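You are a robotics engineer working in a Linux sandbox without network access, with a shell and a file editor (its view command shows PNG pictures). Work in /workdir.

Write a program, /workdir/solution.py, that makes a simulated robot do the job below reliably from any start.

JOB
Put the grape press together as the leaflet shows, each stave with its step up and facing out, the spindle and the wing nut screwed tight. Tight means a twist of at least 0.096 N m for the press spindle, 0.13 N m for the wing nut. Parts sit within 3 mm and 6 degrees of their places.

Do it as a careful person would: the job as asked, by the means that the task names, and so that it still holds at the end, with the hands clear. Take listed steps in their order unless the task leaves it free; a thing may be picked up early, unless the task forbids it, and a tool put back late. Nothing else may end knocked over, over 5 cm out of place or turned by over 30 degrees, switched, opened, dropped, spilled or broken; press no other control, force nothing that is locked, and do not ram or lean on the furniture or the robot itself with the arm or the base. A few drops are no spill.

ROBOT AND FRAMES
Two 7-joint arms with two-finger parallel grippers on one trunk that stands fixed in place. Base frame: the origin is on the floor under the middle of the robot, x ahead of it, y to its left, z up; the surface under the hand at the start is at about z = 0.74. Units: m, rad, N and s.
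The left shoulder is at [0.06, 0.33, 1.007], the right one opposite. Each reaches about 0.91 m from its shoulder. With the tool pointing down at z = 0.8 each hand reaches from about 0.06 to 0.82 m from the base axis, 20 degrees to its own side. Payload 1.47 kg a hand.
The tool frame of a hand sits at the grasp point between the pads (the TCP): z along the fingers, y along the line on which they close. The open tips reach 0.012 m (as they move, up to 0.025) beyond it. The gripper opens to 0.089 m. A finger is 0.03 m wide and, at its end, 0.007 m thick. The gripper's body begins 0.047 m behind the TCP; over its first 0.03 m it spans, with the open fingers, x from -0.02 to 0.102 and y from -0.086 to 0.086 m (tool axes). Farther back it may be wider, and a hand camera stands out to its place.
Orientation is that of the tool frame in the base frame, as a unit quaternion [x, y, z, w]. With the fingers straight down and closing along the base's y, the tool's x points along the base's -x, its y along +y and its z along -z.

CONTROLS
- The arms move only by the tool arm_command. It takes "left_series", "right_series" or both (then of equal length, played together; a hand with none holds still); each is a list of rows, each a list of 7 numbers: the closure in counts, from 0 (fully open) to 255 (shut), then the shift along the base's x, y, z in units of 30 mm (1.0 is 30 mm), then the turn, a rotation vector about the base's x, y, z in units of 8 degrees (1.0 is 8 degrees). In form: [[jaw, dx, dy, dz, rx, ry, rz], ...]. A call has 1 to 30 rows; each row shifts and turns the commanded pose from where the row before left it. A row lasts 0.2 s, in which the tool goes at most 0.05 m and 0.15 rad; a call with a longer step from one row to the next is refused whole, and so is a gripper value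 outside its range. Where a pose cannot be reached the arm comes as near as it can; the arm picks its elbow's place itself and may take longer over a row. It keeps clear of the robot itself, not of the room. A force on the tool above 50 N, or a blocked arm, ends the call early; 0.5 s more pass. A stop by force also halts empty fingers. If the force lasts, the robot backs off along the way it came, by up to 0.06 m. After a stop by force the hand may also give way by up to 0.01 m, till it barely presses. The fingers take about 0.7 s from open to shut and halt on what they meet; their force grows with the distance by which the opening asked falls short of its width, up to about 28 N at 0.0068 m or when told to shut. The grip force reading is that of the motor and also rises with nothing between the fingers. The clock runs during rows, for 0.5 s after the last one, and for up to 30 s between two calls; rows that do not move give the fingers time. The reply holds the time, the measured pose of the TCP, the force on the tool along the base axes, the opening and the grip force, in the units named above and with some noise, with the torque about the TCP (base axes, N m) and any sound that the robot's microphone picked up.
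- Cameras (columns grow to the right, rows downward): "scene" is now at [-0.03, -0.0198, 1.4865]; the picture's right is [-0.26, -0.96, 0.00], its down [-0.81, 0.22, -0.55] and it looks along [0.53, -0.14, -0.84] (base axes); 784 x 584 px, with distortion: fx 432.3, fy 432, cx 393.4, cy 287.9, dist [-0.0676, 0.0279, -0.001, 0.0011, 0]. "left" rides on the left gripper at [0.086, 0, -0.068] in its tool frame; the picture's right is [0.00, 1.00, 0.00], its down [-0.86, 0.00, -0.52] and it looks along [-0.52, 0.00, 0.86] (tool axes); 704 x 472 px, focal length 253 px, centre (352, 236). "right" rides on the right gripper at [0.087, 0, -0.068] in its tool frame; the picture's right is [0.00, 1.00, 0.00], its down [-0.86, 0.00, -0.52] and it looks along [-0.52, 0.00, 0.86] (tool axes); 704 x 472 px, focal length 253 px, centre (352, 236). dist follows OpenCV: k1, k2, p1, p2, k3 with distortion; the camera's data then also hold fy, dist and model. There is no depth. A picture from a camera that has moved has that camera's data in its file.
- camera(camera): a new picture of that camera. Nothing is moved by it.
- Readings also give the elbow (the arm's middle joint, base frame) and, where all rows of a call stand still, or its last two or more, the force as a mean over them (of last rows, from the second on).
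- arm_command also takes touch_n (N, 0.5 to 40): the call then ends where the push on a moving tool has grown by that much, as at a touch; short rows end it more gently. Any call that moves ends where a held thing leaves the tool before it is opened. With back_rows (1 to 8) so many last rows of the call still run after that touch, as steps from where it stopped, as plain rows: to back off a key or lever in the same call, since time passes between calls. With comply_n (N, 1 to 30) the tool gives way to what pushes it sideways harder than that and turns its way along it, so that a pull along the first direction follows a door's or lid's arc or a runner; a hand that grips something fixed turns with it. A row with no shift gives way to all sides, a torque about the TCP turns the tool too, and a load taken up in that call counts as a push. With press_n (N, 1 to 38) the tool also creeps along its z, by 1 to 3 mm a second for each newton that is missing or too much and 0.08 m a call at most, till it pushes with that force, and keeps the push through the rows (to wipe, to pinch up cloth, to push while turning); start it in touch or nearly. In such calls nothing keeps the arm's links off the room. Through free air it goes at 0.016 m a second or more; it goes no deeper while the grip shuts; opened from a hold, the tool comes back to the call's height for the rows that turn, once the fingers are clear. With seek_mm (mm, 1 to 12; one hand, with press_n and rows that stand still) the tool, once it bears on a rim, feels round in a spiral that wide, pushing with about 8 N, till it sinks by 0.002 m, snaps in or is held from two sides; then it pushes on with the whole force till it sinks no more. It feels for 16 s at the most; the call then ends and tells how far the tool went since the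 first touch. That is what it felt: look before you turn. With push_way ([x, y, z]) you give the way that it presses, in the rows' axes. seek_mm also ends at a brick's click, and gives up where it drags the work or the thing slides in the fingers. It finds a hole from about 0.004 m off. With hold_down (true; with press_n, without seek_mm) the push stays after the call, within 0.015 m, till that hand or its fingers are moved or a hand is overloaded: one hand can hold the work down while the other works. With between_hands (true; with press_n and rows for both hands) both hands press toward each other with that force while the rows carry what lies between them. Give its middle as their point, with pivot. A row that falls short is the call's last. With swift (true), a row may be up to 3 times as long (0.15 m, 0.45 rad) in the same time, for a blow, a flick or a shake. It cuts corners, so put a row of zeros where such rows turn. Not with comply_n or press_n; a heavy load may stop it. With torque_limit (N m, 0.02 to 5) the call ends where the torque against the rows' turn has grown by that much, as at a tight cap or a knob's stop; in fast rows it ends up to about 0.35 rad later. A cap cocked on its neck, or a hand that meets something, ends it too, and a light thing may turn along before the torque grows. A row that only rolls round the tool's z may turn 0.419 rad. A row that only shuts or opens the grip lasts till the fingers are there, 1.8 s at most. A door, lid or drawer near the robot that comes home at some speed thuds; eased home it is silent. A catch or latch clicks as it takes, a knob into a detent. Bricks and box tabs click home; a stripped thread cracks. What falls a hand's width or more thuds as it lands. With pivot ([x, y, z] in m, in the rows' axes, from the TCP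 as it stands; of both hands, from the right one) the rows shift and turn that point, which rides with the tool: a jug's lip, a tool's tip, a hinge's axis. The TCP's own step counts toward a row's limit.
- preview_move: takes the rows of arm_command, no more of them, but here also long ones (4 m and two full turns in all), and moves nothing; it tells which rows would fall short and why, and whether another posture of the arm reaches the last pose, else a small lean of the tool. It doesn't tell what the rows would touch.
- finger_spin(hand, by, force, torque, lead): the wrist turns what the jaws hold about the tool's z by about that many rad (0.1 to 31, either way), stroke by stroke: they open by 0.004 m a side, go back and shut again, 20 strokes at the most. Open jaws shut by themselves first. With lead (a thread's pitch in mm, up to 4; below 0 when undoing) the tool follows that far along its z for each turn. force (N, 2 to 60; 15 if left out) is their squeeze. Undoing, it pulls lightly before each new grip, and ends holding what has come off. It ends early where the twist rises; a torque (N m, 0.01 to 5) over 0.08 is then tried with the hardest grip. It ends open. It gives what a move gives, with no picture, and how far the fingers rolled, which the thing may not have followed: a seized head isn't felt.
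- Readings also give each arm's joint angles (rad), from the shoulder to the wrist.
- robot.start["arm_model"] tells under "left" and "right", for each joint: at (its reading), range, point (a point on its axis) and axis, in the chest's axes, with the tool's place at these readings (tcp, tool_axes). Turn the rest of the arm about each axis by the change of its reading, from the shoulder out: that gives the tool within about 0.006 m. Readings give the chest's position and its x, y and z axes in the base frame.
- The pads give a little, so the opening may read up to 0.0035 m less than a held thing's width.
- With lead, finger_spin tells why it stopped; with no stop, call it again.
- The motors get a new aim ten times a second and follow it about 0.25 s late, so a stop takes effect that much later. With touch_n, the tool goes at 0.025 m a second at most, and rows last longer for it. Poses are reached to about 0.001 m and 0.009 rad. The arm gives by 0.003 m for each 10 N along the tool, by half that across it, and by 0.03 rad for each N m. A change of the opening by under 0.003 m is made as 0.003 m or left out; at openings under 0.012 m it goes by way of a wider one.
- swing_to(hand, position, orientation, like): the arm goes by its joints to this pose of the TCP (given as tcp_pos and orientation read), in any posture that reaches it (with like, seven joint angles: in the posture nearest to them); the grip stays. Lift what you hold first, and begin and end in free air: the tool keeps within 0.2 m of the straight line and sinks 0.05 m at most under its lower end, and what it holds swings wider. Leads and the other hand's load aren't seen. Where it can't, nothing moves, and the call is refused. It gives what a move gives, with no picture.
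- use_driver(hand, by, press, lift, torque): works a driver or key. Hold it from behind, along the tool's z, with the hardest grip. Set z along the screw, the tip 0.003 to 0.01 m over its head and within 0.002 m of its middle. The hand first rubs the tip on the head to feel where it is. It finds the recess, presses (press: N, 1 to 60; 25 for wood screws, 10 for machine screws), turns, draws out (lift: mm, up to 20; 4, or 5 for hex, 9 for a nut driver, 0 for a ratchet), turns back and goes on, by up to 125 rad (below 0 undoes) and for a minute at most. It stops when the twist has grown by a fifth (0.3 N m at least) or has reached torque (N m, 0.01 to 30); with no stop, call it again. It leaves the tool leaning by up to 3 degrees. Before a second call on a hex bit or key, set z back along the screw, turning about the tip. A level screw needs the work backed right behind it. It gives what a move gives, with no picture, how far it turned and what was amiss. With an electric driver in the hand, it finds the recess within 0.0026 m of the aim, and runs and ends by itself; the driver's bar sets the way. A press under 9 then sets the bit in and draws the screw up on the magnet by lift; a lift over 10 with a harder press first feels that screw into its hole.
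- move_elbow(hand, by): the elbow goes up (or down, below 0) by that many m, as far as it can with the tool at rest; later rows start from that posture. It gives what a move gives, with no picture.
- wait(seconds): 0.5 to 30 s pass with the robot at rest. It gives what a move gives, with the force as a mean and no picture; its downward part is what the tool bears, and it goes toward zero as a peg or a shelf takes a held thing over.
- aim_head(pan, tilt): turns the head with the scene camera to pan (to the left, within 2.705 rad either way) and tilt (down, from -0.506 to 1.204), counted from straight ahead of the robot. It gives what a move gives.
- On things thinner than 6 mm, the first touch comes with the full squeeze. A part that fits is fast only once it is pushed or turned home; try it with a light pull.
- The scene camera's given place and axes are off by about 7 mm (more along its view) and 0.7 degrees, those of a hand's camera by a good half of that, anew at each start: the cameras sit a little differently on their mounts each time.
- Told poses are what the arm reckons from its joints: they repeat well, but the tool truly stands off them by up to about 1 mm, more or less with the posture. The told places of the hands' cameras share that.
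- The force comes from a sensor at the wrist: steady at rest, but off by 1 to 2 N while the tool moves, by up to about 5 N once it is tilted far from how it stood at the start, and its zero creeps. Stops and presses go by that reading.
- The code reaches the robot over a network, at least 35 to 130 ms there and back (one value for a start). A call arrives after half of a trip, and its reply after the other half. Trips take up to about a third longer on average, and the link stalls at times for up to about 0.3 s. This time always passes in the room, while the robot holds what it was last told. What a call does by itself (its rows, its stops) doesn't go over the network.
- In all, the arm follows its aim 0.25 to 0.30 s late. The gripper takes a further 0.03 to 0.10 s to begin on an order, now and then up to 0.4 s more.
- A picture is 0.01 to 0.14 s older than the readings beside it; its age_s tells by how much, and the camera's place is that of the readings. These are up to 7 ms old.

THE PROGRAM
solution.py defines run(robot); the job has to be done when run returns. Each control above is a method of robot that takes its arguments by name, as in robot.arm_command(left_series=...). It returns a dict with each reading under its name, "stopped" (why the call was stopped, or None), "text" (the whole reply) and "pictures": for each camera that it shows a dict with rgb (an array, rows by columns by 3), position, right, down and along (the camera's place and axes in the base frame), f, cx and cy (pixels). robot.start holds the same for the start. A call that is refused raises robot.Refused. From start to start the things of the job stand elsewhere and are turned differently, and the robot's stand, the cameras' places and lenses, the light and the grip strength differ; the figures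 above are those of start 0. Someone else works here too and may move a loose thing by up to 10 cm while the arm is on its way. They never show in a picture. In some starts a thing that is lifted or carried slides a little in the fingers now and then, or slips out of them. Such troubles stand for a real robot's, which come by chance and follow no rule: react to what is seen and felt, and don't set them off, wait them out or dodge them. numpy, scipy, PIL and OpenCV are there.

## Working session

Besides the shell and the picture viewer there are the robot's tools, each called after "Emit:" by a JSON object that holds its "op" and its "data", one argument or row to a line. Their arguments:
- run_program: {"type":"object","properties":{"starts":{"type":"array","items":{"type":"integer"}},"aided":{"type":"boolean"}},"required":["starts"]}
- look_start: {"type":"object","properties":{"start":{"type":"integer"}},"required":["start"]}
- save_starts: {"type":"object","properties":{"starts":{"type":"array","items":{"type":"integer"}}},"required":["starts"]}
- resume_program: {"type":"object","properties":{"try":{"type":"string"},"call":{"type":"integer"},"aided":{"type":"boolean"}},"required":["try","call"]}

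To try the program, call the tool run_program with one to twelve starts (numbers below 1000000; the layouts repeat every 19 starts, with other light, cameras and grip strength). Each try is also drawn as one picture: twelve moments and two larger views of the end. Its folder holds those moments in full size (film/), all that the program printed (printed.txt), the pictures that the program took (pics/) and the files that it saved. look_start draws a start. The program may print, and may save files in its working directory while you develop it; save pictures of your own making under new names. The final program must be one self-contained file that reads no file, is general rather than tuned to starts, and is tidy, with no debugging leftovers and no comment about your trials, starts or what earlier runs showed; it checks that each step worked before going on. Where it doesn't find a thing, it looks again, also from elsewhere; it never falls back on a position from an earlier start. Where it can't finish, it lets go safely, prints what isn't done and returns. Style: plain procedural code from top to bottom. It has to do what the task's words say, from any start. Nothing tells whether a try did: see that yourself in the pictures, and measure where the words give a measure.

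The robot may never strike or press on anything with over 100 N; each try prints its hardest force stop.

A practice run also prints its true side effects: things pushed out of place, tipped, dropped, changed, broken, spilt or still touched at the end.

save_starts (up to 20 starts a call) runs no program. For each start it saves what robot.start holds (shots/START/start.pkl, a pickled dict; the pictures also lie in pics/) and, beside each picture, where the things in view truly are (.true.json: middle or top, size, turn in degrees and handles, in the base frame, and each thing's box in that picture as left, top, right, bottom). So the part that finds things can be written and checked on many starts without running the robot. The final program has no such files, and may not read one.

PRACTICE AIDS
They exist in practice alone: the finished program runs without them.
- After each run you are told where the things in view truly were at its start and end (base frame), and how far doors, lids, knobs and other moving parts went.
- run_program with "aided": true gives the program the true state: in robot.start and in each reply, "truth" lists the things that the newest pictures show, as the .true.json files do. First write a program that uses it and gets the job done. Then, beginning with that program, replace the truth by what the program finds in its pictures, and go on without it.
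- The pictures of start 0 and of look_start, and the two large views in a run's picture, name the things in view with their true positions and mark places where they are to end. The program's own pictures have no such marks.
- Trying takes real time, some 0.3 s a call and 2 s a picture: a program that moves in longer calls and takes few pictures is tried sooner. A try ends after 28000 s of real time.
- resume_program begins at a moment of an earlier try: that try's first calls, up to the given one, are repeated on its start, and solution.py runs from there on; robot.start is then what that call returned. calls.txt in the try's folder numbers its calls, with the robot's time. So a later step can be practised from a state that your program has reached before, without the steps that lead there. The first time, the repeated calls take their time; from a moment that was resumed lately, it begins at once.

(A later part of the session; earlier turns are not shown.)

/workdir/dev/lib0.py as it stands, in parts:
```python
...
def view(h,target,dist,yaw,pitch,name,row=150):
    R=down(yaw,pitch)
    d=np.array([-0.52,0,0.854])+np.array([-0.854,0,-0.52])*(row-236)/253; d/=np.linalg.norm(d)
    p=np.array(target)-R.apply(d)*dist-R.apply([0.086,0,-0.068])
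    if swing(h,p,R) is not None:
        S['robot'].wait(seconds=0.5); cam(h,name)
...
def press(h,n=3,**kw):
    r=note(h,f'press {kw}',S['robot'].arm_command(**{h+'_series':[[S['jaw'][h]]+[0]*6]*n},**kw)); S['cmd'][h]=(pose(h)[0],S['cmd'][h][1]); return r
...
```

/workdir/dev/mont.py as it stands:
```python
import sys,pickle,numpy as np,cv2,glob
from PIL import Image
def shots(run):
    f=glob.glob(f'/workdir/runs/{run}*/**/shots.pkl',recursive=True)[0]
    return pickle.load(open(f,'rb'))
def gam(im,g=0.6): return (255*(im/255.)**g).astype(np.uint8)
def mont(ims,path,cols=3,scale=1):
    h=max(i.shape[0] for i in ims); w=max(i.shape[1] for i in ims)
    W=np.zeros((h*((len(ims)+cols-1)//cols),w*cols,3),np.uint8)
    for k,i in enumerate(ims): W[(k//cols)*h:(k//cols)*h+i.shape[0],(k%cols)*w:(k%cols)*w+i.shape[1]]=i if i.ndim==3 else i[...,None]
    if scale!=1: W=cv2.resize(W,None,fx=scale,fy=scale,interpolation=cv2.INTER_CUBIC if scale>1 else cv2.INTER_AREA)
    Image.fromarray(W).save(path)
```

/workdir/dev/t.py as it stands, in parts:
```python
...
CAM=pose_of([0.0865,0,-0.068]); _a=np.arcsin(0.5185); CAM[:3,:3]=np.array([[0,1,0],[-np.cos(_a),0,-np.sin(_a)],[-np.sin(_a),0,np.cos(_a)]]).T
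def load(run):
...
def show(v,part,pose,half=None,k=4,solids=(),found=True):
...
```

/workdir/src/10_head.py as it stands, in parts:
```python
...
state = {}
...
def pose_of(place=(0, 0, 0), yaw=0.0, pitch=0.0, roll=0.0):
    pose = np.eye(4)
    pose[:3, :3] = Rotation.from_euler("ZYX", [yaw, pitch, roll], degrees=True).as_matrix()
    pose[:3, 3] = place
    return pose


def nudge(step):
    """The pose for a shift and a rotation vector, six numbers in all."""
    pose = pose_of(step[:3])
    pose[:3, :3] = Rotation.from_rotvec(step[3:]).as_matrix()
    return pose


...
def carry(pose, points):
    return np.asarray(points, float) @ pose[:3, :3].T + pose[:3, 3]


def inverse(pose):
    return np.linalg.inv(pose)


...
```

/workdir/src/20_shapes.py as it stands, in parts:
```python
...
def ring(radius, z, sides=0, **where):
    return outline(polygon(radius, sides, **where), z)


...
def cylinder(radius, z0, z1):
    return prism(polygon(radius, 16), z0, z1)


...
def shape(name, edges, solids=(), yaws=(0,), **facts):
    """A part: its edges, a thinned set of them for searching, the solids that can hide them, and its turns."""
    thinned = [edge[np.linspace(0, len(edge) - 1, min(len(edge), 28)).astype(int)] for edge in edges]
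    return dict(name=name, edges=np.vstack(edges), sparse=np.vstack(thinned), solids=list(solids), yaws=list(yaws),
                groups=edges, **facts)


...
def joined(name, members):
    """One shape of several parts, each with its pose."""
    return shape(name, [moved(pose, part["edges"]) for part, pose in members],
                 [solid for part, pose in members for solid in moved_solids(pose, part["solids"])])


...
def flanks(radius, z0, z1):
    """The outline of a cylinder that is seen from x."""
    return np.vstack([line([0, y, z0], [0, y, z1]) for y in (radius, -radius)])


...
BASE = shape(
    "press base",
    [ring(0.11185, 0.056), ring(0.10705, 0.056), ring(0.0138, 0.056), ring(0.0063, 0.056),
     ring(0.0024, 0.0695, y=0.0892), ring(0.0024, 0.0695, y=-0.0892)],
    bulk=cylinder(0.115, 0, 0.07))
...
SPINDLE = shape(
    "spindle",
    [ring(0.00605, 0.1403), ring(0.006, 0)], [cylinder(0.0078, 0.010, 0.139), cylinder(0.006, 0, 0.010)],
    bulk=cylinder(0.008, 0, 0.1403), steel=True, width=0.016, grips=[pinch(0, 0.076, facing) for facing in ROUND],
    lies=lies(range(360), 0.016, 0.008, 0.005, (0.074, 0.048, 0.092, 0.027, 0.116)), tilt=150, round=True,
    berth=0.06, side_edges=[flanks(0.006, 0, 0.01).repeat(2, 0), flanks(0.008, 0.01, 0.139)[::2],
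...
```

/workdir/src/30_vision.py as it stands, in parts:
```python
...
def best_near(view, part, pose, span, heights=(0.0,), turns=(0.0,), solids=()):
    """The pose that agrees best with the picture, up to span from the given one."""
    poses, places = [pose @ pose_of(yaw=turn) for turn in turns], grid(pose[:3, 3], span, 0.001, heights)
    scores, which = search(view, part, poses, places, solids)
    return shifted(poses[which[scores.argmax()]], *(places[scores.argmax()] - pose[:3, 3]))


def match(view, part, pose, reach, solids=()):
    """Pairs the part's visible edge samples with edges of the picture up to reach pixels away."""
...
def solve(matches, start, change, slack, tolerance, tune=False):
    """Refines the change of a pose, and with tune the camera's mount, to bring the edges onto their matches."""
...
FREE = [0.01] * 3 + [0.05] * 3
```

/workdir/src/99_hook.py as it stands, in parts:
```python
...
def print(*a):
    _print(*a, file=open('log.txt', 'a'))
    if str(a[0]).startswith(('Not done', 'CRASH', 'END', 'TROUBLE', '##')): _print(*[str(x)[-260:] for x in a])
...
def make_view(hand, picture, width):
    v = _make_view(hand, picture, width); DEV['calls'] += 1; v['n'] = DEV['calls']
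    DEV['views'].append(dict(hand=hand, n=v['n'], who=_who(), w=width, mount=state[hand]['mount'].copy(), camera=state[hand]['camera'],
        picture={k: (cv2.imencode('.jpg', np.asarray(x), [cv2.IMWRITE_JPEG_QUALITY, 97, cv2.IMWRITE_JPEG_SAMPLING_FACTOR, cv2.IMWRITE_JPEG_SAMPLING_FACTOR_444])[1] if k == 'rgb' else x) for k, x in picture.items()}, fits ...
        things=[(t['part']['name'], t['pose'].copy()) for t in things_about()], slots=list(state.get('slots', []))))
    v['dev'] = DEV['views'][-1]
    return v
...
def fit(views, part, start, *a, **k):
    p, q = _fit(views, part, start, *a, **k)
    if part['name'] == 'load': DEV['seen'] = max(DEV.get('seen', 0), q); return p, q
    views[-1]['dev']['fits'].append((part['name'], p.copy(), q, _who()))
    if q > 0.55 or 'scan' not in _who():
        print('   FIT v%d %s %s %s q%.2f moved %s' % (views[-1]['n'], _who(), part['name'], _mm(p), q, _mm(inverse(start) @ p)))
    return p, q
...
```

```bash
cd /workdir && cat dev/lib0.py | head -50; cat dev/t64.py | head -50; cat dev/final.py; grep -n "^def look" -A14 solution.py; grep -n "^def tip_depth" -A6 solution.py; grep -n "^def grip_pose" -A6 solution.py; grep -n "^def travel" -A34 solution.py; grep -n "^def hang" -A10 solution.py
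```

```text
import numpy as np, time, pickle
from scipy.spatial.transform import Rotation as Rot
S={}
MODEL={'left': {'at': [0.73583, -0.24016, -0.06789, 1.96402, -0.01658, 1.41616, -2.46964], 'range': [[-3.05433, 3.05433], [-2.02458, 2.05949], [-3.05433, 3.05433], [-0.05236, 3.15905], [-3.05433, 3.05433], [-1.65806, 3.10669], [-3.05433, 3.05433]], 'point': [[0.06, 0.33, 0.0], [0.06, 0.33, 0.0], [0.0083, 0.3768, 0.2846], [0.0484, 0.3453, 0.297], [0.3233, 0.1281, 0.3212], [0.3233, 0.1281, 0.3212], [0.3829, 0.0807, 0.2243]], 'axis': [[0.0, 0.0, -1.0], [0.6712, 0.7413, 0.0], [0.1763, -0.1597, -0.9713], [0.6208, 0.7838, -0.0161], [-0.7731, 0.6155, 0.153], [0.6229, 0.7823, 0.0003], [-0.001, 0.0004, 1.0]], 'slides': [False, False, False, False, False, False, False], 'tcp': [0.383, 0.0806, 0.0745], 'tool_axes': [[-1.0, 0.0005, -0.001], [0.0005, 1.0, -0.0004], [0.001, -0.0004, -1.0]]}, 'right': {'at': [1.29294, -0.7388, -0.75363, 2.23228, -0.48171, 1.5043, -2.41972], 'range': [[-3.05433, 3.05433], [-2.02458, 2.05949], [-3.05433, 3.05433], [-0.05236, 3.15905], [-3.05433, 3.05433], [-1.65806, 3.10669], [-3.05433, 3.05433]], 'point': [[0.06, -0.33, 0.0], [0.06, -0.33, 0.0], [0.0059, -0.5197, 0.2166], [0.0482, -0.5024, 0.2424], [0.3319, -0.3006, 0.2881], [0.3319, -0.3006, 0.2881], [0.3891, -0.2506, 0.1911]], 'axis': [[0.0, 0.0, 1.0], [-0.9616, 0.2743, 0.0], [-0.1847, -0.6476, 0.7393], [-0.5624, 0.6865, 0.4608], [0.7494, 0.6587, -0.0667], [-0.6603, 0.751, -0.0017], [0.0008, -0.0015, -1.0]], 'slides': [False, False, False, False, False, False, False], 'tcp': [0.3892, -0.2508, 0.0413], 'tool_axes': [[-1.0, 0.0007, -0.0008], [0.0007, 1.0, -0.0015], [0.0008, -0.0015, -1.0]]}}
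def down(yaw=0,pitch=0,roll=0):
    return Rot.from_euler('z',yaw,degrees=True)*Rot.from_euler('yx',[-pitch,roll],degrees=True)*Rot.from_quat([0,1,0,0])
def init(robot):
    S['robot']=robot; S['r']=robot.start; S['jaw']={'left':0,'right':0}; S['shots']=[]
    S['model']=robot.start.get('arm_model') or MODEL; S['cmd']={h:pose(h) for h in ('left','right')}
def pose(h):
    r=S['r']; return np.array(r[h+'_tcp_pos']),Rot.from_quat(r[h+'_orientation'])
def fk(h,q):
    m=S['model'][h]; R=np.eye(3); t=np.zeros(3); pts=[]; axs=[]
    for i in range(7):
        a=np.array(m['axis'][i]); p=np.array(m['point'][i])+[0,0,1.007]
        pts.append(R@p+t); axs.append(R@a)
        Ri=Rot.from_rotvec(a/np.linalg.norm(a)*(q[i]-m['at'][i])).as_matrix()
        t=t+R@(p-Ri@p); R=R@Ri
    return R@(np.array(m['tcp'])+[0,0,1.007])+t,R@np.array(m['tool_axes']).T,np.array(pts),np.array(axs)
def ik(h,p,R):
    sg=-1 if h=='left' else 1
    sh=np.array([0.06,0.33 if h=='left' else -0.33])
    az=np.arctan2(p[1]-sh[1],p[0]-sh[0]); x=R.apply([1,0,0])
    yaw=np.arctan2(x[1],x[0])
    best=None
    q7=(az-yaw+np.pi)%(2*np.pi)-np.pi
    for q7 in (q7,-q7):
      q=np.array([sg*az,0,0,1.9,0,1.3,q7])
      for it in range(40):
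        t,M,pts,axs=fk(h,q)
        e=np.r_[p-t,(R*Rot.from_matrix(M).inv()).as_rotvec()]
        J=np.vstack([np.cross(axs,t-pts).T,axs.T]); J[:,2]=0
        dq=J.T@np.linalg.solve(J@J.T+1e-4*np.eye(6),e); q+=dq*min(1,0.4/(abs(dq).max()+1e-9))
      if best is None or np.linalg.norm(e)<best[0]-1e-4: best=(np.linalg.norm(e),q)
    q=best[1]; q[6]=(q[6]+np.pi)%(2*np.pi)-np.pi
    return q,best[0]
def note(h,tag,r):
    S['r']=r
    extra=[l for l in r['text'].split('\n') if not l.startswith(('left_','right_','chest','head','time','stops so','left joints','right joints'))]
    print(tag,h[0],r['time'],r[h+'_tcp_pos'],'F',r[h+'_wrist_force'],'T',r[h+'_ft_torque'],'w',r[h+'_grip_width'],r[h+'_grasp_force'],[e.replace('; the commanded pose now lies on the row\'s line, as far along as the tool got','').replace('the force on the tool changed by as much as was asked','TOUCH') for e in extra if 'mean force' not in e] or '')
    return r
def swing(h,p,R):
    q,e=ik(h,np.array(p),R)
    try:
        r=S['robot'].swing_to(hand=h,position=list(map(float,p)),orientation=list(map(float,R.as_quat())),like=list(map(float,np.clip(q,-3.05,3.05))))
    except S['robot'].Refused as ex:
        print('REFUSED',p,q.round(2),e,ex); return None
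    S['cmd'][h]=(np.array(p,float),R)
    return note(h,'swing',r)
def move(h,p,R=None,jaw=None,step=0.04,**kw):
exec(open('/workdir/dev/t.py').read())
ims=[]
for f in sorted(glob.glob('/workdir/runs/04[56]*/dev.pkl'))[::2]:
    D=pickle.load(open(f,'rb')); d=[v for v in D['views'] if 'survey' in v['who'] or 'overviews' in v['who']]
    d=[v for v in d if v['hand']=='right'][0]; rgb=cv2.imdecode(d['picture']['rgb'],1); del D
    im=cv2.GaussianBlur(255*(np.float32(rgb)/255)**0.7,(0,0),1.0)
    w=(im[...,0]-im[...,2])/(im.sum(2)+30)
    c=np.zeros_like(rgb); c[:]=(0,0,90); c[w>0]=(90,90,90); c[w>0.03]=(0,160,0); c[w>0.06]=(255,255,0); c[w>0.09]=(255,0,0)
    ims.append(np.vstack([cv2.resize(gam(rgb,0.7),(300,200)),cv2.resize(c,(300,200))]))
cv2.imwrite('/workdir/pics/m.png',np.vstack([np.hstack(ims[i:i+4]) for i in (0,4,8)])[...,::-1])
import glob
s=''.join(open(f).read() for f in sorted(glob.glob('/workdir/src/[1-8]*.py')))
a="yaws=list(yaws),\n                groups=edges, **facts)"
assert a in s
s=s.replace(a,"yaws=list(yaws),\n                **facts)")
open('/workdir/solution.py','w').write(s)
667:def look(hand):
668-    if not state[hand]["settled"]:
669-        call("wait", seconds=0.6)
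670-        state[hand]["settled"] = True
671-    return make_view(hand, robot.camera(camera=hand)["pictures"][hand], float(reading(hand, "grip_width")))
672-
673-
674-# ---------------------------------------------------------------- finding the parts
675-
676-# Places of the TCP from which the table is surveyed, counted from the press.
677-OUTLOOKS = [("right", -0.14, -0.36), ("right", -0.20, 0.02), ("left", -0.14, 0.36), ("left", 0.04, 0.30),
678-            ("right", -0.02, -0.24), ("right", -0.24, -0.24), ("left", -0.24, 0.22), ("left", -0.04, 0.46)]
679-
680-# Wrist turn, lean, roll, shift toward the shoulder and across, and height of the views that calibrate a camera.
681-CALIBRATION_VIEWS = [(0, 0, 0, 0, 0, 0.206), (120, 0, 0, 0.02, 0.05, 0.196), (80, 0, 0, 0.08, -0.03, 0.196),
--
730:def look_over(hand, pose, turn):
731-    """Looks down on a place, with the wrist at this turn."""
732-    facing = bearing(hand, pose) + turn
733-    travel(hand, aloft(hand, aim(pose[:3, 3] - 0.03 * heading(facing), facing, 10)))
734-    return look(hand)
735-
736-
737-def candidates(view, part, centre, span, but=None):
738-    """The likeliest places of the part on the table, up to span round the centre, and how much of it is seen there."""
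739-    places = grid(levelled(view["hand"], centre)[:3, 3], span, 0.003)
740-    places = places[in_picture(view, project(view, places))]
741-    places = places[gaps(places + [0, 0, 0.001], but) > 0.01]
742-    if len(places):
743-        poses = [pose_of(np.median(places, axis=0), yaw) for yaw in part["yaws"]]
744-        scores, which = search(view, part, poses, places)
303:def tip_depth(width):
304-    """How far the fingertips reach beyond the TCP at this opening."""
305-    return np.sqrt(0.055 ** 2 - (width / 2 - 0.009) ** 2) - 0.030
306-
307-
308-def finger_solids(width):
309-    tip, half = tip_depth(width), width / 2
857:def grip_pose(part, grip):
858-    """The pose of the tool in the part's frame."""
859-    return grip @ pose_of((0, 0, -tip_depth(part["width"])))
860-
861-
862-def ease(hand, pose, turn=0.0):
863-    """How easy a tool pose is: the arm short but not folded, the wrist at this turn, the camera over the table."""
650:def travel(hand, goal):
651-    """Takes the hand up, over everything and down to the goal. The other hand makes way first."""
652-    for other in HANDS:
653-        if other != hand and goal is not PARKS[hand] and apart(tool(other), PARKS[other]) > 0.01:
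654-            travel(other, PARKS[other])
655-    state["last"] = hand
656-    start, goal = state[hand]["aim"], eased(hand, goal)
657-    if aloft(hand, start)[2, 3] > start[2, 3] + 0.005 and not move(hand, aloft(hand, start)):
658-        raise Trouble(f"the {hand} arm was stopped on its way up")
659-    if aloft(hand, goal)[2, 3] < goal[2, 3] + 0.005:
660-        swing(hand, goal)
661-        return
662-    swing(hand, aloft(hand, goal))
663-    if not move(hand, goal, step=0.015):
664-        raise Trouble(f"the {hand} arm was stopped on its way down")
665-
666-
667-def look(hand):
668-    if not state[hand]["settled"]:
669-        call("wait", seconds=0.6)
670-        state[hand]["settled"] = True
671-    return make_view(hand, robot.camera(camera=hand)["pictures"][hand], float(reading(hand, "grip_width")))
672-
673-
674-# ---------------------------------------------------------------- finding the parts
675-
676-# Places of the TCP from which the table is surveyed, counted from the press.
677-OUTLOOKS = [("right", -0.14, -0.36), ("right", -0.20, 0.02), ("left", -0.14, 0.36), ("left", 0.04, 0.30),
678-            ("right", -0.02, -0.24), ("right", -0.24, -0.24), ("left", -0.24, 0.22), ("left", -0.04, 0.46)]
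679-
680-# Wrist turn, lean, roll, shift toward the shoulder and across, and height of the views that calibrate a camera.
681-CALIBRATION_VIEWS = [(0, 0, 0, 0, 0, 0.206), (120, 0, 0, 0.02, 0.05, 0.196), (80, 0, 0, 0.08, -0.03, 0.196),
682-                     (90, 0, 22, 0, 0, 0.196), (0, 30, 0, 0.08, 0, 0.186), (-80, 0, 0, 0.08, 0.03, 0.196),
683-                     (-90, 25, 0, 0.03, 0.06, 0.186), (-120, 0, 0, 0.02, -0.05, 0.196)]
684-
515:def hang(hand):
516-    """How far the hand and its load reach below the TCP."""
517-    load = state[hand]["load"]
518-    return max(0.025, 0.005 + inverse(load["held"])[2, 3]) if load else 0.025
519-
520-
521-def check_hold(hand):
522-    load = state[hand]["load"]
523-    if load and reading(hand, "grip_width") < 0.002:
524-        state[hand]["load"], state["lost"] = None, tool(hand)
525-        raise Trouble(f"the {load['part']['name']} slipped out of the fingers")
```

```bash
cd /workdir && cat dev/t.py; sed -n 470,492p solution.py; grep -n "^def calibrate" -A26 solution.py; grep -n "^PINCHED\|^SAGGING\|^LYING\|^MOUNT_SLACK" solution.py; cat runs/056_start214/pics/529_right.json | head -c 700; grep -n "^def room" -A14 solution.py; grep -n "^def aloft" -A8 solution.py
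```

```text
import sys,glob,pickle,json,time
sys.path.insert(0,'/workdir/dev')
from mont import shots,gam,mont
exec(''.join(open(f).read() for f in sorted(glob.glob('/workdir/src/*.py')) if not f.endswith('99_hook.py')))
np.set_printoptions(suppress=True,linewidth=170,precision=2)
CAM=pose_of([0.0865,0,-0.068]); _a=np.arcsin(0.5185); CAM[:3,:3]=np.array([[0,1,0],[-np.cos(_a),0,-np.sin(_a)],[-np.sin(_a),0,np.cos(_a)]]).T
def load(run):
    s=shots(run)
    for h in ('left','right'):
        cs=[c for c in s if c['hand']==h]
        if not cs: continue
        Ts=[]
        for c in cs:
            T=pose_of(c['tcp']); T[:3,:3]=Rotation.from_quat(c['quat']).as_matrix(); Ts.append(inverse(T)@told_camera(c))
        T=np.median(Ts,0); T[:3,:3]=Rotation.from_matrix(T[:3,:3]).as_matrix()
        state[h]=dict(camera=T,mount=np.zeros(6))
    V=[]
    for c in s:
        if c['hand']=='scene': continue
        v=make_view(c['hand'],c,c['w']); v['name']=c['name']; v['rgb']=c['rgb']; V.append(v)
    return V,s[0].get('T')
def show(v,part,pose,half=None,k=4,solids=(),found=True):
    e=moved(pose,part['edges']); px=project(v,e[:,:3])
    vis=in_picture(v,px)&~hidden(camera_of(v)[:3,3],e[:,:3],[*v['solids'],*moved_solids(pose,part['solids']),*solids])
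    q=px[vis] if vis.any() else px
    c=(q.min(0)+q.max(0))/2; half=half or int((q.max(0)-q.min(0)).max()/2+10)
    x0,y0=int(c[0]-half),int(c[1]-half); 
    if k is None or k>20: k=(k or 500)/(2*half)
    M=np.array([[k,0,-k*x0],[0,k,-k*y0]],float)
    im=cv2.warpAffine(gam(v['rgb'],0.6),M,(int(2*half*k),int(2*half*k)),flags=cv2.INTER_CUBIC)
    for p in px[vis]: cv2.circle(im,(int(round((p[0]-x0)*k*8)),int(round((p[1]-y0)*k*8))),8,(0,255,0),-1,cv2.LINE_AA,3)
    return im
def residuals(items,part):
    """items: (view,pose,mount,solids). Per edge group: offset along the level normal and in z (mm)."""
    for gi,g in enumerate(part['groups']):
        A=[];b=[];nv=0;nc=0
        sub=dict(part,edges=g)
        for v,pose,mount,sol in items:
            state[v['hand']]['mount']=mount
            m=match(v,sub,pose,2,sol); nv+=m['visible']; nc+=m['close']
            if not len(m['points']): continue
            idx=[np.argmin(abs(g[:,:3]-p).sum(1)) for p in m['points']]; t=g[idx,3:]
            n=np.c_[t[:,1],-t[:,0],0*t[:,0]]; z=np.tile([0,0,1.],(len(t),1))
            if abs(t[0,2])>0.9: n=np.tile([1.,0,0],(len(t),1)); z=np.tile([0,1.,0],(len(t),1))
            f=lambda d:((project(v,carry(pose,m['points']+d))-m['pixels'])*m['normals']).sum(1)
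            e=f(0); A.append(np.c_[f(n*1e-3)-e,f(z*1e-3)-e]); b.append(-e)
        if not A: print(gi,'none'); continue
        A=np.vstack(A); b=np.concatenate(b); x=np.zeros(2)
        for _ in range(20):
            w=1/(1+((A@x-b)/0.4)**2); x=np.linalg.solve(A.T@(A*w[:,None])+np.eye(2)*1e-1,A.T@(b*w))
        print(gi,'p0',g[0,:3]*1000,'out,z',x,'n',len(b),'vis',nv,'close %.2f'%(nc/max(nv,1)),'mad %.2f'%np.median(abs(A@x-b)))
RUNS=['013_start19','013_start21']+['014_start%d'%k for k in (0,9,26,30,35,41)]
def profile(items,r,z,solids=(),reach=2.5,bins=180):
    part=shape([ring(r,z,bins)],solids); A=[];B=[]
    for v,pose,mount,sol in items:
        state[v['hand']]['mount']=mount; m=match(v,part,pose,reach,sol)
        if not len(m['points']): continue
        c=inverse(pose)@camera_of(v); d=np.c_[(m['pixels']-v['centre'])/v['f'],np.ones(len(m['pixels']))]@c[:3,:3].T
        P=c[:3,3]+d*((z-c[2,3])/d[:,2])[:,None]; A.append(np.arctan2(P[:,1],P[:,0])); B.append(np.hypot(P[:,0],P[:,1]))
    A=np.concatenate(A);B=np.concatenate(B); k=np.round(A/2/np.pi*bins).astype(int)%bins
    pr=np.array([np.median(B[k==i]) if (k==i).any() else np.nan for i in range(bins)]); pr[np.isnan(pr)]=np.nanmean(pr)
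    F=np.fft.rfft(pr-pr.mean())/bins*2; top=np.argsort(-abs(F))[:3]
    print('mean %.2f'%(pr.mean()*1e3),[(int(n),round(abs(F[n])*1e3,2),round(-np.degrees(np.angle(F[n]))/max(n,1),1)) for n in top],'min %.2f max %.2f'%(pr.min()*1e3,pr.max()*1e3))
    return pr
def tune(make,x,items,slack,rounds=4):
    """items: list of [views,pose,mount,solids]; fits geometry parameters (mm) with a free pose per item."""
    names=list(x); v0=np.array([x[n] for n in names],float)
    mk=lambda v:make(**{n:a*1e-3 for n,a in zip(names,v)})
    for it in range(rounds):
        part=mk(v0); D=[(mk(v0+np.eye(len(v0))[i]*1e-4)['edges'][:,:3]-part['edges'][:,:3])/1e-4 for i in range(len(v0))]
        from scipy.spatial import cKDTree
        tree=cKDTree(part['edges'][:,:3]); N=np.eye(len(v0))*3.; g=np.zeros(len(v0)); Q=[]
        for I in items:
            vs,p,m,sol=I; state[vs[0]['hand']]['mount']=m; p,q=fit(vs,part,p,slack,sol,reaches=(2.5,2,1.5)); I[1]=p; Q.append(q); rows=[];es=[]
            for v in vs:
                mm=match(v,part,p,2,sol)
                if not len(mm['points']): continue
                idx=tree.query(mm['points'])[1]; f=lambda P:((project(v,carry(p,P))-mm['pixels'])*mm['normals']).sum(1)
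                e=f(mm['points']); rows.append(np.c_[np.array([(f(mm['points']+d[idx]*1e-2)-e)/1e-2 for d in D]).T,np.array([(f(carry(nudge(np.eye(6)[i]*1e-5),mm['points']))-e)/1e-5*slack[i] for i in range(6)]).T]); es.append(e)
            A=np.vstack(rows); e=np.concatenate(es); w=1/(1+(e/0.5)**2); H=A.T@(A*w[:,None]); b=A.T@(e*w); n=len(v0)
            C=np.linalg.inv(H[n:,n:]+np.eye(6)*0.36); N+=H[:n,:n]-H[:n,n:]@C@H[n:,:n]; g+=b[:n]-H[:n,n:]@C@b[n:]
        v0=v0-1.5*np.linalg.solve(N,g)
    print({n:round(float(a),2) for n,a in zip(names,v0)},'q',np.array(Q))
    return mk(v0)
def loadrun(run):
    D=pickle.load(open(f'/workdir/runs/{run}/dev.pkl','rb')); V={}
    for d in D['views']:
        p=dict(d['picture']); p['rgb']=cv2.imdecode(p['rgb'],1); h=d['hand']
        state[h]=dict(camera=d['camera'],mount=d['mount'])
        v=make_view(h,p,d['w']); v.update(rgb=p['rgb'],dev=d); V[d['n']]=v
    return V
def use(v): state[v['hand']]=dict(camera=v['dev']['camera'],mount=v['dev']['mount'],table=0.74); return v
def fitted(v,name,k=-1): return [f for f in v['dev']['fits'] if f[0]==name][k][1]
def at(run,n,D={}):
    """Restores the state of the step that view n belongs to."""
    if run not in D: D[run]=pickle.load(open(f'/workdir/runs/{run}/dev.pkl','rb'))['snaps']
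    k=max(k for k in D[run] if k[0]<n); state.update(pickle.loads(D[run][k]))
    known={p['name']:p for p in globals().values() if isinstance(p,dict) and 'sparse' in p}
    state['built']=[(known[p['name']],s) for p,s in state['built']]
    for th in state['loose']: th['part']=known.get(th['part']['name'],th['part']) if 'rack' not in th['part']['name'] else th['part']
    return k
        if tune:
            arm["mount"] = arm["mount"] + step[6:]
    return change


def fit(views, part, start, slack, solids=(), tune=False, reaches=(3, 2, 1.5, 1.5)):
    """Fits the part to the views. Gives its pose and the share of its visible edges that were seen there."""
    change = np.zeros(6)
    for reach in reaches:
        matches = [match(view, part, start @ nudge(change), reach, solids) for view in views]
        change = solve(matches, start, change, slack, reach / 4, tune)
    pose = start @ nudge(change)
    matches = [match(view, part, pose, 1.5, solids) for view in views]
    return pose, sum(m["close"] for m in matches) / max(30, sum(m["visible"] for m in matches))


MOUNT_SLACK = [0.004] * 3 + [0.01] * 3
LYING = [0.005, 0.005, 0.0003, 1e-5, 1e-5, 0.05]
PINCHED = [0.001, 0.0005, 0.002, 0.004, 0.005, 0.01]
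SAGGING = [0.001, 0.0005, 0.002, 0.015, 0.005, 0.01]
FREE = [0.01] * 3 + [0.05] * 3


818:def calibrate(hand):
819-    """Finds how the hand's camera sits on its mount, and the press's exact place, from views of the base."""
820-    press, views, matches = state["press"], [], []
821-    way, excess = bearing(hand, press), max(0, np.linalg.norm(outward(hand, press)) - 0.64)
822-    for turn, lean, roll, back, across, height in CALIBRATION_VIEWS:
823-        place = press[:3, 3] - heading(way) * (excess + back) + heading(way + 90) * across + [0, 0, height]
824-        travel(hand, aim(place, way + turn, lean) @ pose_of(roll=-roll))
825-        view = look(hand)
826-        pose, seen = fit([view], BASE, best_near(view, BASE, press, 0.022, np.arange(-0.012, 0.013, 0.003)), FREE)
827-        if seen > 0.5:
828-            views.append(view)
829-            matches.append(match(view, BASE, pose, 1.5))
830-    if len(views) < 6:
831-        return False
832-    slack, change = [0.02, 0.02, 0.01, 1e-5, 1e-5, 0.02], np.zeros(6)
833-    for tolerance in (10, 1):
834-        change = solve(matches, press, change, slack, tolerance, tune=True)
835-    pose = max((press @ nudge(change) @ pose_of(yaw=turn) for turn in np.arange(-45, 45, 0.5)),
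836-               key=lambda turned: sum(agreement(view, BASE, turned) for view in views))
837-    pose, seen = fit(views, BASE, pose, slack, tune=True, reaches=(2, 1.5, 1.5))
838-    if seen < 0.7:
839-        state[hand]["mount"] = np.zeros(6)
840-        return False
841-    state["press"] = pose
842-    state[hand].update(press=pose, table=pose[2, 3])
843-    return True
844-
486:MOUNT_SLACK = [0.004] * 3 + [0.01] * 3
487:LYING = [0.005, 0.005, 0.0003, 1e-5, 1e-5, 0.05]
488:PINCHED = [0.001, 0.0005, 0.002, 0.004, 0.005, 0.01]
489:SAGGING = [0.001, 0.0005, 0.002, 0.015, 0.005, 0.01]
{"position": [0.3778, -0.1175, 0.9652], "right": [0.2687, 0.9632, 0.0019], "down": [0.8267, -0.2316, 0.5127], "along": [0.4943, -0.1362, -0.8585], "f": 252.8, "cx": 352.0, "cy": 236.0, "age_s": 0.039}877:def room(pose, points, but=None):
878-    """What the room round these points of a thing at this pose is worth, on the scale of ease."""
879-    points = carry(pose, points)
880-    gap = min(gaps(points, but).min(), distances(points, state["press"], LEAFLET).min())
881-    return 20 * min(0.02, gap) - 0.4 * (gap < 0) - (points[:, 2].min() < 0.739)
882-
883-
884-def choose_grip(thing, part, pose, seats):
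885-    """The hand and the grip with which the part at this pose is best taken to one of the seats."""
886-    points, best = hand_points(part["width"] + 0.016), (-np.inf, None, None)
887-    for hand in HANDS:
888-        for grip in (grip_pose(part, grip) for grip in part["grips"]):
889-            worth = ease(hand, pose @ grip)
890-            if worth > -np.inf:
891-                worth += room(pose @ grip, points, but=thing) + best_seat(hand, inverse(grip), seats)[0]
642:def aloft(hand, pose):
643-    """The pose, raised so that the hand and its load pass over everything."""
644-    ceiling = max([0.89] + [thing["pose"][2, 3] + height_of(thing["part"]) for thing in things_about()])
645-    load = state[hand]["load"]
646-    berth = load["part"].get("berth", 0.025) if load else 0.025
647-    return eased(hand, shifted(pose, z=max(0, ceiling + berth + hang(hand) - pose[2, 3])))
648-
649-
650-def travel(hand, goal):
```

```bash
cd /workdir && cat > dev/t65.py <<'E'
exec(open('/workdir/dev/t.py').read())
import os
def raw(run,n,camera,mount,w=0.016):
    p=json.load(open(f'/workdir/runs/{run}/pics/{n:03d}_right.json')); p['rgb']=cv2.imread(f'/workdir/runs/{run}/pics/{n:03d}_right.png')[...,::-1].copy()
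    state['right']=dict(camera=camera,mount=mount); v=make_view('right',p,w); v['rgb']=p['rgb']; return v
cases=[]
for f in sorted(glob.glob('/workdir/runs/053*/dev.pkl')):
    D=pickle.load(open(f,'rb')); run=f.split('/')[-2]
    for d in D['views']:
        if 'bring' in d['who'] and 'screw_in' in d['who'] or ('bring' in d['who'] and any(k[2].startswith('16') and 0<d['n']-k[0]<20 for k in D['snaps'])):
            p=dict(d['picture']); p['rgb']=cv2.imdecode(p['rgb'],1); cases.append((run[-3:],p,d['camera'],d['mount'],d['w'],d['hand']))
    del D
# mounts of the 055 runs, from their calibration pictures
def calib(run,centre):
    p=json.load(open(f'/workdir/runs/{run}/pics/000_right.json'))
    ns=sorted(int(os.path.basename(f)[:-10]) for f in glob.glob(f'/workdir/runs/{run}/pics/*_right.png'))
    ns=[n for n in ns if 6<n<40]; views=[];matches=[]; press=pose_of(centre); mount=np.zeros(6)
    for n in ns:
        v=raw(run,n,CAM,mount,0.089)
        pose,seen=fit([v],BASE,best_near(v,BASE,press,0.022,np.arange(-0.012,0.013,0.003)),FREE)
        if seen>0.5: views.append(v); matches.append(match(v,BASE,pose,1.5))
    slack,change=[0.02,0.02,0.01,1e-5,1e-5,0.02],np.zeros(6)
    for tol in (10,1): change=solve(matches,press,change,slack,tol,tune=True)
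    pose,seen=fit(views,BASE,press@nudge(change),slack,tune=True,reaches=(2,1.5,1.5))
    print(run,len(views),seen,pose[:3,3],state['right']['mount']*1000); return state['right']['mount'].copy()
print(np.array([c[2][:3,3]*1000 for c in cases]))
for run,centre,L in (('055_start214',(0.4615,-0.14,0.74),[('055_start214',521),('055_start214',903)]+[('056_start214',n) for n in (529,533,537,539)]),('055_start207',(0.4615,0.01,0.74),[('055_start207',515)])):
    m=calib(run,centre)
    for r,n in L:
        v=raw(r,n,CAM,m); p=json.load(open(f'/workdir/runs/{r}/pics/{n:03d}_right.json')); p['rgb']=v['rgb']
        cam=CAM
        cases.append((f'{r[-3:]}/{n}',p,cam,m,0.016,'right'))
pickle.dump(cases,open('/workdir/dev/tilt.pkl','wb')); print(len(cases))
E
time python3 dev/t65.py; python3 - <<'E'
import json,numpy as np
p=json.load(open('/workdir/runs/056_start214/pics/529_right.json')); print(p)
E
```

```text
[[ 86.8    0.27 -68.4 ]
 [ 86.7    0.6  -68.5 ]
 [ 86.6    0.4  -68.1 ]
 [ 86.96   0.   -68.57]
 [ 86.5   -0.4  -68.5 ]
 [ 86.2   -0.8  -68.5 ]
 [ 86.84   0.25 -68.63]
 [ 86.6    0.6  -68.5 ]
 [ 87.     0.1  -68.6 ]
 [ 87.26   0.23 -68.37]
 [ 86.2   -0.54 -68.3 ]
 [ 86.94  -0.14 -68.33]]
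055_start214 8 0.912378553436488 [ 0.46 -0.14  0.74] [-1.49 -0.18 -2.37  9.11  5.49 -0.97]
055_start207 8 0.8628437893223081 [0.46 0.01 0.74] [-0.15 -1.29 -2.88 -0.36 -6.42  6.86]
19
{'position': [0.3778, -0.1175, 0.9652], 'right': [0.2687, 0.9632, 0.0019], 'down': [0.8267, -0.2316, 0.5127], 'along': [0.4943, -0.1362, -0.8585], 'f': 252.8, 'cx': 352.0, 'cy': 236.0, 'age_s': 0.039}
real	0m5.075s
user	0m4.240s
sys	0m0.692s
```

```bash
cd /workdir && cat > dev/t66.py <<'E'
exec(open('/workdir/dev/t.py').read())
cases=pickle.load(open('/workdir/dev/tilt.pkl','rb'))
HELD = shape("held spindle", [ring(0.00605, 0.1403), ring(0.00605,0.1403), ring(0.006, 0), ring(0.008,0.01), flanks(0.006,0,0.01), flanks(0.008, 0.01, 0.136)], SPINDLE["solids"])
def see_tilt(view):
    pads = view["tool"] @ pose_of((0, 0, 0.01))
    held = joined("load", [(HELD, pose_of((0, 0, 0.091), roll=180))])
    starts = [pads @ pose_of((x, 0, 0), pitch=tilt) @ pose_of((0, 0, z)) for tilt in range(-20, 21, 2) for x in (0,) for z in np.arange(-0.004, 0.03, 0.003)]
    slack=[0.001,0.0005,0.002,0.004,0.03,1e-5]
    out=[fit([view], held, s, slack) for s in starts]
    out.sort(key=lambda f:-f[1])
    return pads,held,out
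ims=[]
for name,p,cam,m,w,h in cases:
    state[h]=dict(camera=cam,mount=m); v=make_view(h,p,w); v['rgb']=p['rgb']; t=time.time()
    pads,held,out=see_tilt(v)
    def d(f):
        c=inverse(pads)@f[0]; return 'x%.1f z%.1f tilt%.1f foot%.1f q%.2f'%(c[0,3]*1e3,c[2,3]*1e3,np.degrees(np.arcsin(c[0,2])),carry(c,(0,0,0.091))[0]*1e3,f[1])
    foot=lambda f:carry(inverse(pads)@f[0],(0,0,0.091))
    other=next(f for f in out if np.linalg.norm(foot(f)-foot(out[0]))>0.004)
    print(name,d(out[0]),' | ',d(other),'%.1fs'%(time.time()-t))
    if name in ('194','197','214/521','214/529','214/537','207/515'):
        im=show(v,held,out[0][0],half=150,k=3); ims.append(im[:,300:600])
cv2.imwrite('/workdir/pics/m.png',np.hstack(ims)[...,::-1])
E
python3 dev/t66.py
```

```text
194 x-0.4 z4.1 tilt-1.5 foot-2.7 q0.93  |  x-0.5 z-4.5 tilt-0.6 foot-1.5 q0.90 2.7s
195 x0.2 z7.1 tilt-3.9 foot-6.0 q0.82  |  x0.4 z11.0 tilt-5.3 foot-8.0 q0.76 2.2s
196 x0.8 z-1.1 tilt-0.9 foot-0.7 q0.95  |  x1.1 z3.9 tilt-2.8 foot-3.2 q0.94 2.2s
197 x-1.2 z9.7 tilt2.2 foot2.4 q0.87  |  x-1.5 z0.7 tilt1.8 foot1.4 q0.87 2.3s
198 x-0.5 z-3.0 tilt-0.1 foot-0.6 q0.90  |  x-0.8 z3.4 tilt0.3 foot-0.3 q0.84 2.2s
199 x-0.4 z-0.9 tilt-0.2 foot-0.6 q0.88  |  x-0.3 z-5.9 tilt-0.5 foot-1.1 q0.86 2.2s
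200 x0.3 z2.4 tilt-1.7 foot-2.4 q0.85  |  x-0.4 z-4.0 tilt0.4 foot0.3 q0.84 2.2s
201 x-0.2 z7.0 tilt-3.1 foot-5.1 q0.99  |  x-1.1 z-0.1 tilt-0.4 foot-1.7 q0.96 2.2s
202 x1.2 z4.9 tilt-2.8 foot-3.3 q0.97  |  x0.9 z-2.4 tilt-1.5 foot-1.6 q0.90 2.1s
203 x-0.5 z-2.1 tilt1.6 foot2.1 q0.94  |  x0.2 z5.6 tilt-1.4 foot-2.0 q0.92 2.1s
204 x-0.9 z11.8 tilt0.0 foot-0.9 q0.91  |  x-0.5 z-5.1 tilt-0.6 foot-1.6 q0.89 2.1s
205 x0.0 z2.4 tilt-1.3 foot-2.1 q0.90  |  x0.0 z6.9 tilt-2.7 foot-4.3 q0.87 2.1s
214/521 x-0.3 z1.2 tilt-0.9 foot-1.8 q0.96  |  x-0.3 z5.2 tilt-2.2 foot-3.8 q0.94 2.3s
214/903 x0.0 z3.0 tilt-1.1 foot-1.7 q0.94  |  x-0.6 z-0.6 tilt0.6 foot0.3 q0.94 2.3s
214/529 x0.2 z-2.8 tilt-11.0 foot-17.2 q0.88  |  x-6.1 z26.8 tilt-13.7 foot-27.7 q0.88 2.2s
214/533 x0.1 z-3.2 tilt-10.5 foot-16.4 q0.93  |  x-1.6 z4.4 tilt-12.1 foot-20.7 q0.92 2.2s
214/537 x-1.5 z8.2 tilt-14.7 foot-24.5 q0.93  |  x0.7 z-1.7 tilt-12.8 foot-19.5 q0.90 2.2s
214/539 x1.3 z0.9 tilt-15.3 foot-22.6 q0.92  |  x-3.1 z18.1 tilt-15.5 foot-27.4 q0.92 2.2s
207/515 x-0.9 z5.0 tilt0.7 foot0.3 q0.79  |  x-0.7 z0.0 tilt0.3 foot-0.2 q0.79 2.1s
```

View /workdir/pics/m.png

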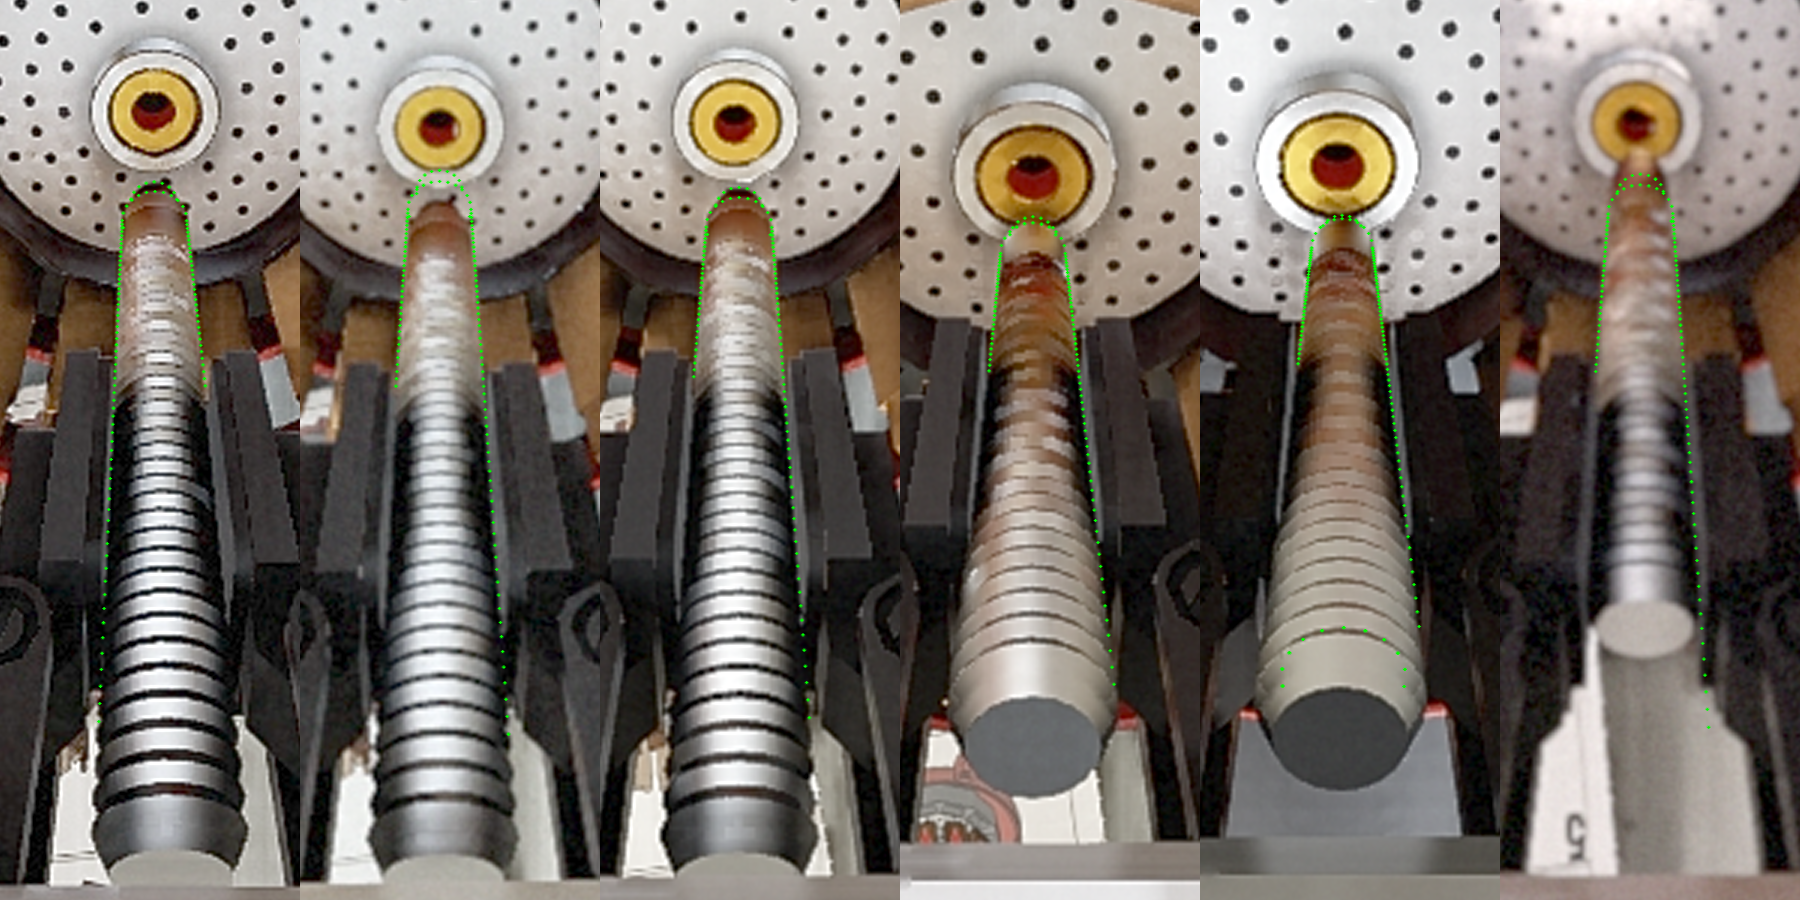

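```bash
cd /workdir && cat > dev/t66.py <<'E'
exec(open('/workdir/dev/t.py').read())
cases=pickle.load(open('/workdir/dev/tilt.pkl','rb'))
R=float(sys.argv[1]) if len(sys.argv)>1 else 0.00605
HELD = shape("held spindle", [ring(R, 0.1403,48), ring(0.006, 0,32), flanks(0.006,0,0.01).repeat(2,0), flanks(0.008, 0.01, 0.136)[::2]], [cylinder(0.0078, 0.010, 0.135), cylinder(0.006, 0, 0.1403)])
def see_tilt(view):
    view=dict(view,solids=[])
    pads = view["tool"] @ pose_of((0, 0, 0.01))
    held = joined("load", [(HELD, pose_of((0, 0, 0.091), roll=180))])
    starts = [pads @ pose_of((x, 0, 0), pitch=tilt) @ pose_of((0, 0, z)) for tilt in range(-20, 21, 2) for x in (0,) for z in np.arange(-0.004, 0.036, 0.002)]
    slack=[0.001,0.0005,0.002,0.004,0.03,1e-5]
    out=[fit([view], held, s, slack) for s in starts]
    out.sort(key=lambda f:-f[1])
    return view,pads,held,out
ims=[]
for name,p,cam,m,w,h in cases:
    state[h]=dict(camera=cam,mount=m); v=make_view(h,p,w); v['rgb']=p['rgb']; t=time.time()
    v,pads,held,out=see_tilt(v)
    def d(f):
        c=inverse(pads)@f[0]; return 'x%.1f z%.1f tilt%.1f foot%.1f q%.2f'%(c[0,3]*1e3,c[2,3]*1e3,np.degrees(np.arcsin(c[0,2])),carry(c,(0,0,0.091))[0]*1e3,f[1])
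    foot=lambda f:carry(inverse(pads)@f[0],(0,0,0.091))
    other=next(f for f in out if np.linalg.norm(foot(f)-foot(out[0]))>0.004)
    print(name,d(out[0]),' | ',d(other),'%.1fs'%(time.time()-t))
    if name in ('194','197','214/521','214/529','214/537','207/515'):
        im=show(v,held,out[0][0],half=150,k=3); ims.append(im[:,300:600])
cv2.imwrite('/workdir/pics/m.png',np.hstack(ims)[...,::-1])
E
python3 dev/t66.py
```

```text
194 x0.0 z6.5 tilt-2.7 foot-4.3 q0.89  |  x-1.8 z17.3 tilt1.1 foot-0.1 q0.85 2.7s
195 x-0.9 z23.9 tilt-1.2 foot-2.8 q0.70  |  x-0.8 z12.3 tilt-5.0 foot-8.8 q0.69 2.6s
196 x-0.5 z-3.8 tilt0.6 foot0.5 q0.77  |  x-5.0 z23.9 tilt-9.3 foot-19.7 q0.75 2.7s
197 x-1.3 z31.2 tilt-3.1 foot-6.2 q0.79  |  x-1.0 z21.0 tilt-0.4 foot-1.6 q0.78 2.9s
198 x-0.0 z23.3 tilt-1.3 foot-2.0 q0.73  |  x0.0 z-1.6 tilt-0.0 foot0.0 q0.73 3.2s
199 x4.4 z17.0 tilt10.6 foot21.0 q0.77  |  x7.2 z23.5 tilt12.9 foot27.6 q0.75 2.9s
200 x-0.7 z-3.5 tilt0.5 foot0.1 q0.72  |  x-0.2 z24.3 tilt8.4 foot13.1 q0.72 2.8s
201 x-3.1 z26.0 tilt-0.9 foot-4.6 q0.87  |  x-2.8 z15.7 tilt2.7 foot1.5 q0.84 2.8s
202 x-1.1 z-0.2 tilt0.2 foot-0.8 q0.79  |  x-0.7 z3.7 tilt-1.4 foot-2.9 q0.77 2.8s
203 x-0.1 z12.6 tilt1.1 foot1.7 q0.87  |  x-1.3 z25.0 tilt-1.6 foot-3.8 q0.87 2.8s
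204 x2.1 z-1.2 tilt17.1 foot28.9 q0.80  |  x-0.3 z20.2 tilt-0.7 foot-1.3 q0.79 2.7s
205 x0.3 z1.2 tilt19.2 foot30.1 q0.75  |  x-0.4 z14.1 tilt-1.4 foot-2.6 q0.73 2.7s
214/521 x-1.1 z6.4 tilt1.7 foot1.6 q0.86  |  x0.3 z25.4 tilt7.2 foot11.8 q0.84 2.7s
214/903 x0.3 z25.4 tilt7.0 foot11.4 q0.85  |  x1.5 z29.0 tilt5.3 foot9.9 q0.83 2.7s
214/529 x0.5 z2.2 tilt-13.7 foot-21.1 q0.91  |  x-5.7 z26.0 tilt-14.1 foot-27.9 q0.87 2.8s
214/533 x0.4 z2.1 tilt-13.9 foot-21.4 q0.91  |  x1.5 z4.0 tilt-10.3 foot-14.7 q0.83 2.7s
214/537 x0.1 z2.0 tilt-14.7 foot-23.0 q0.92  |  x-5.7 z26.8 tilt-13.6 foot-27.0 q0.86 2.7s
214/539 x0.6 z2.0 tilt-14.1 foot-21.6 q0.92  |  x-6.0 z26.0 tilt-14.8 foot-29.3 q0.87 3.5s
207/515 x-0.5 z26.1 tilt-0.8 foot-1.8 q0.75  |  x0.8 z0.4 tilt17.8 foot28.6 q0.71 2.7s
```

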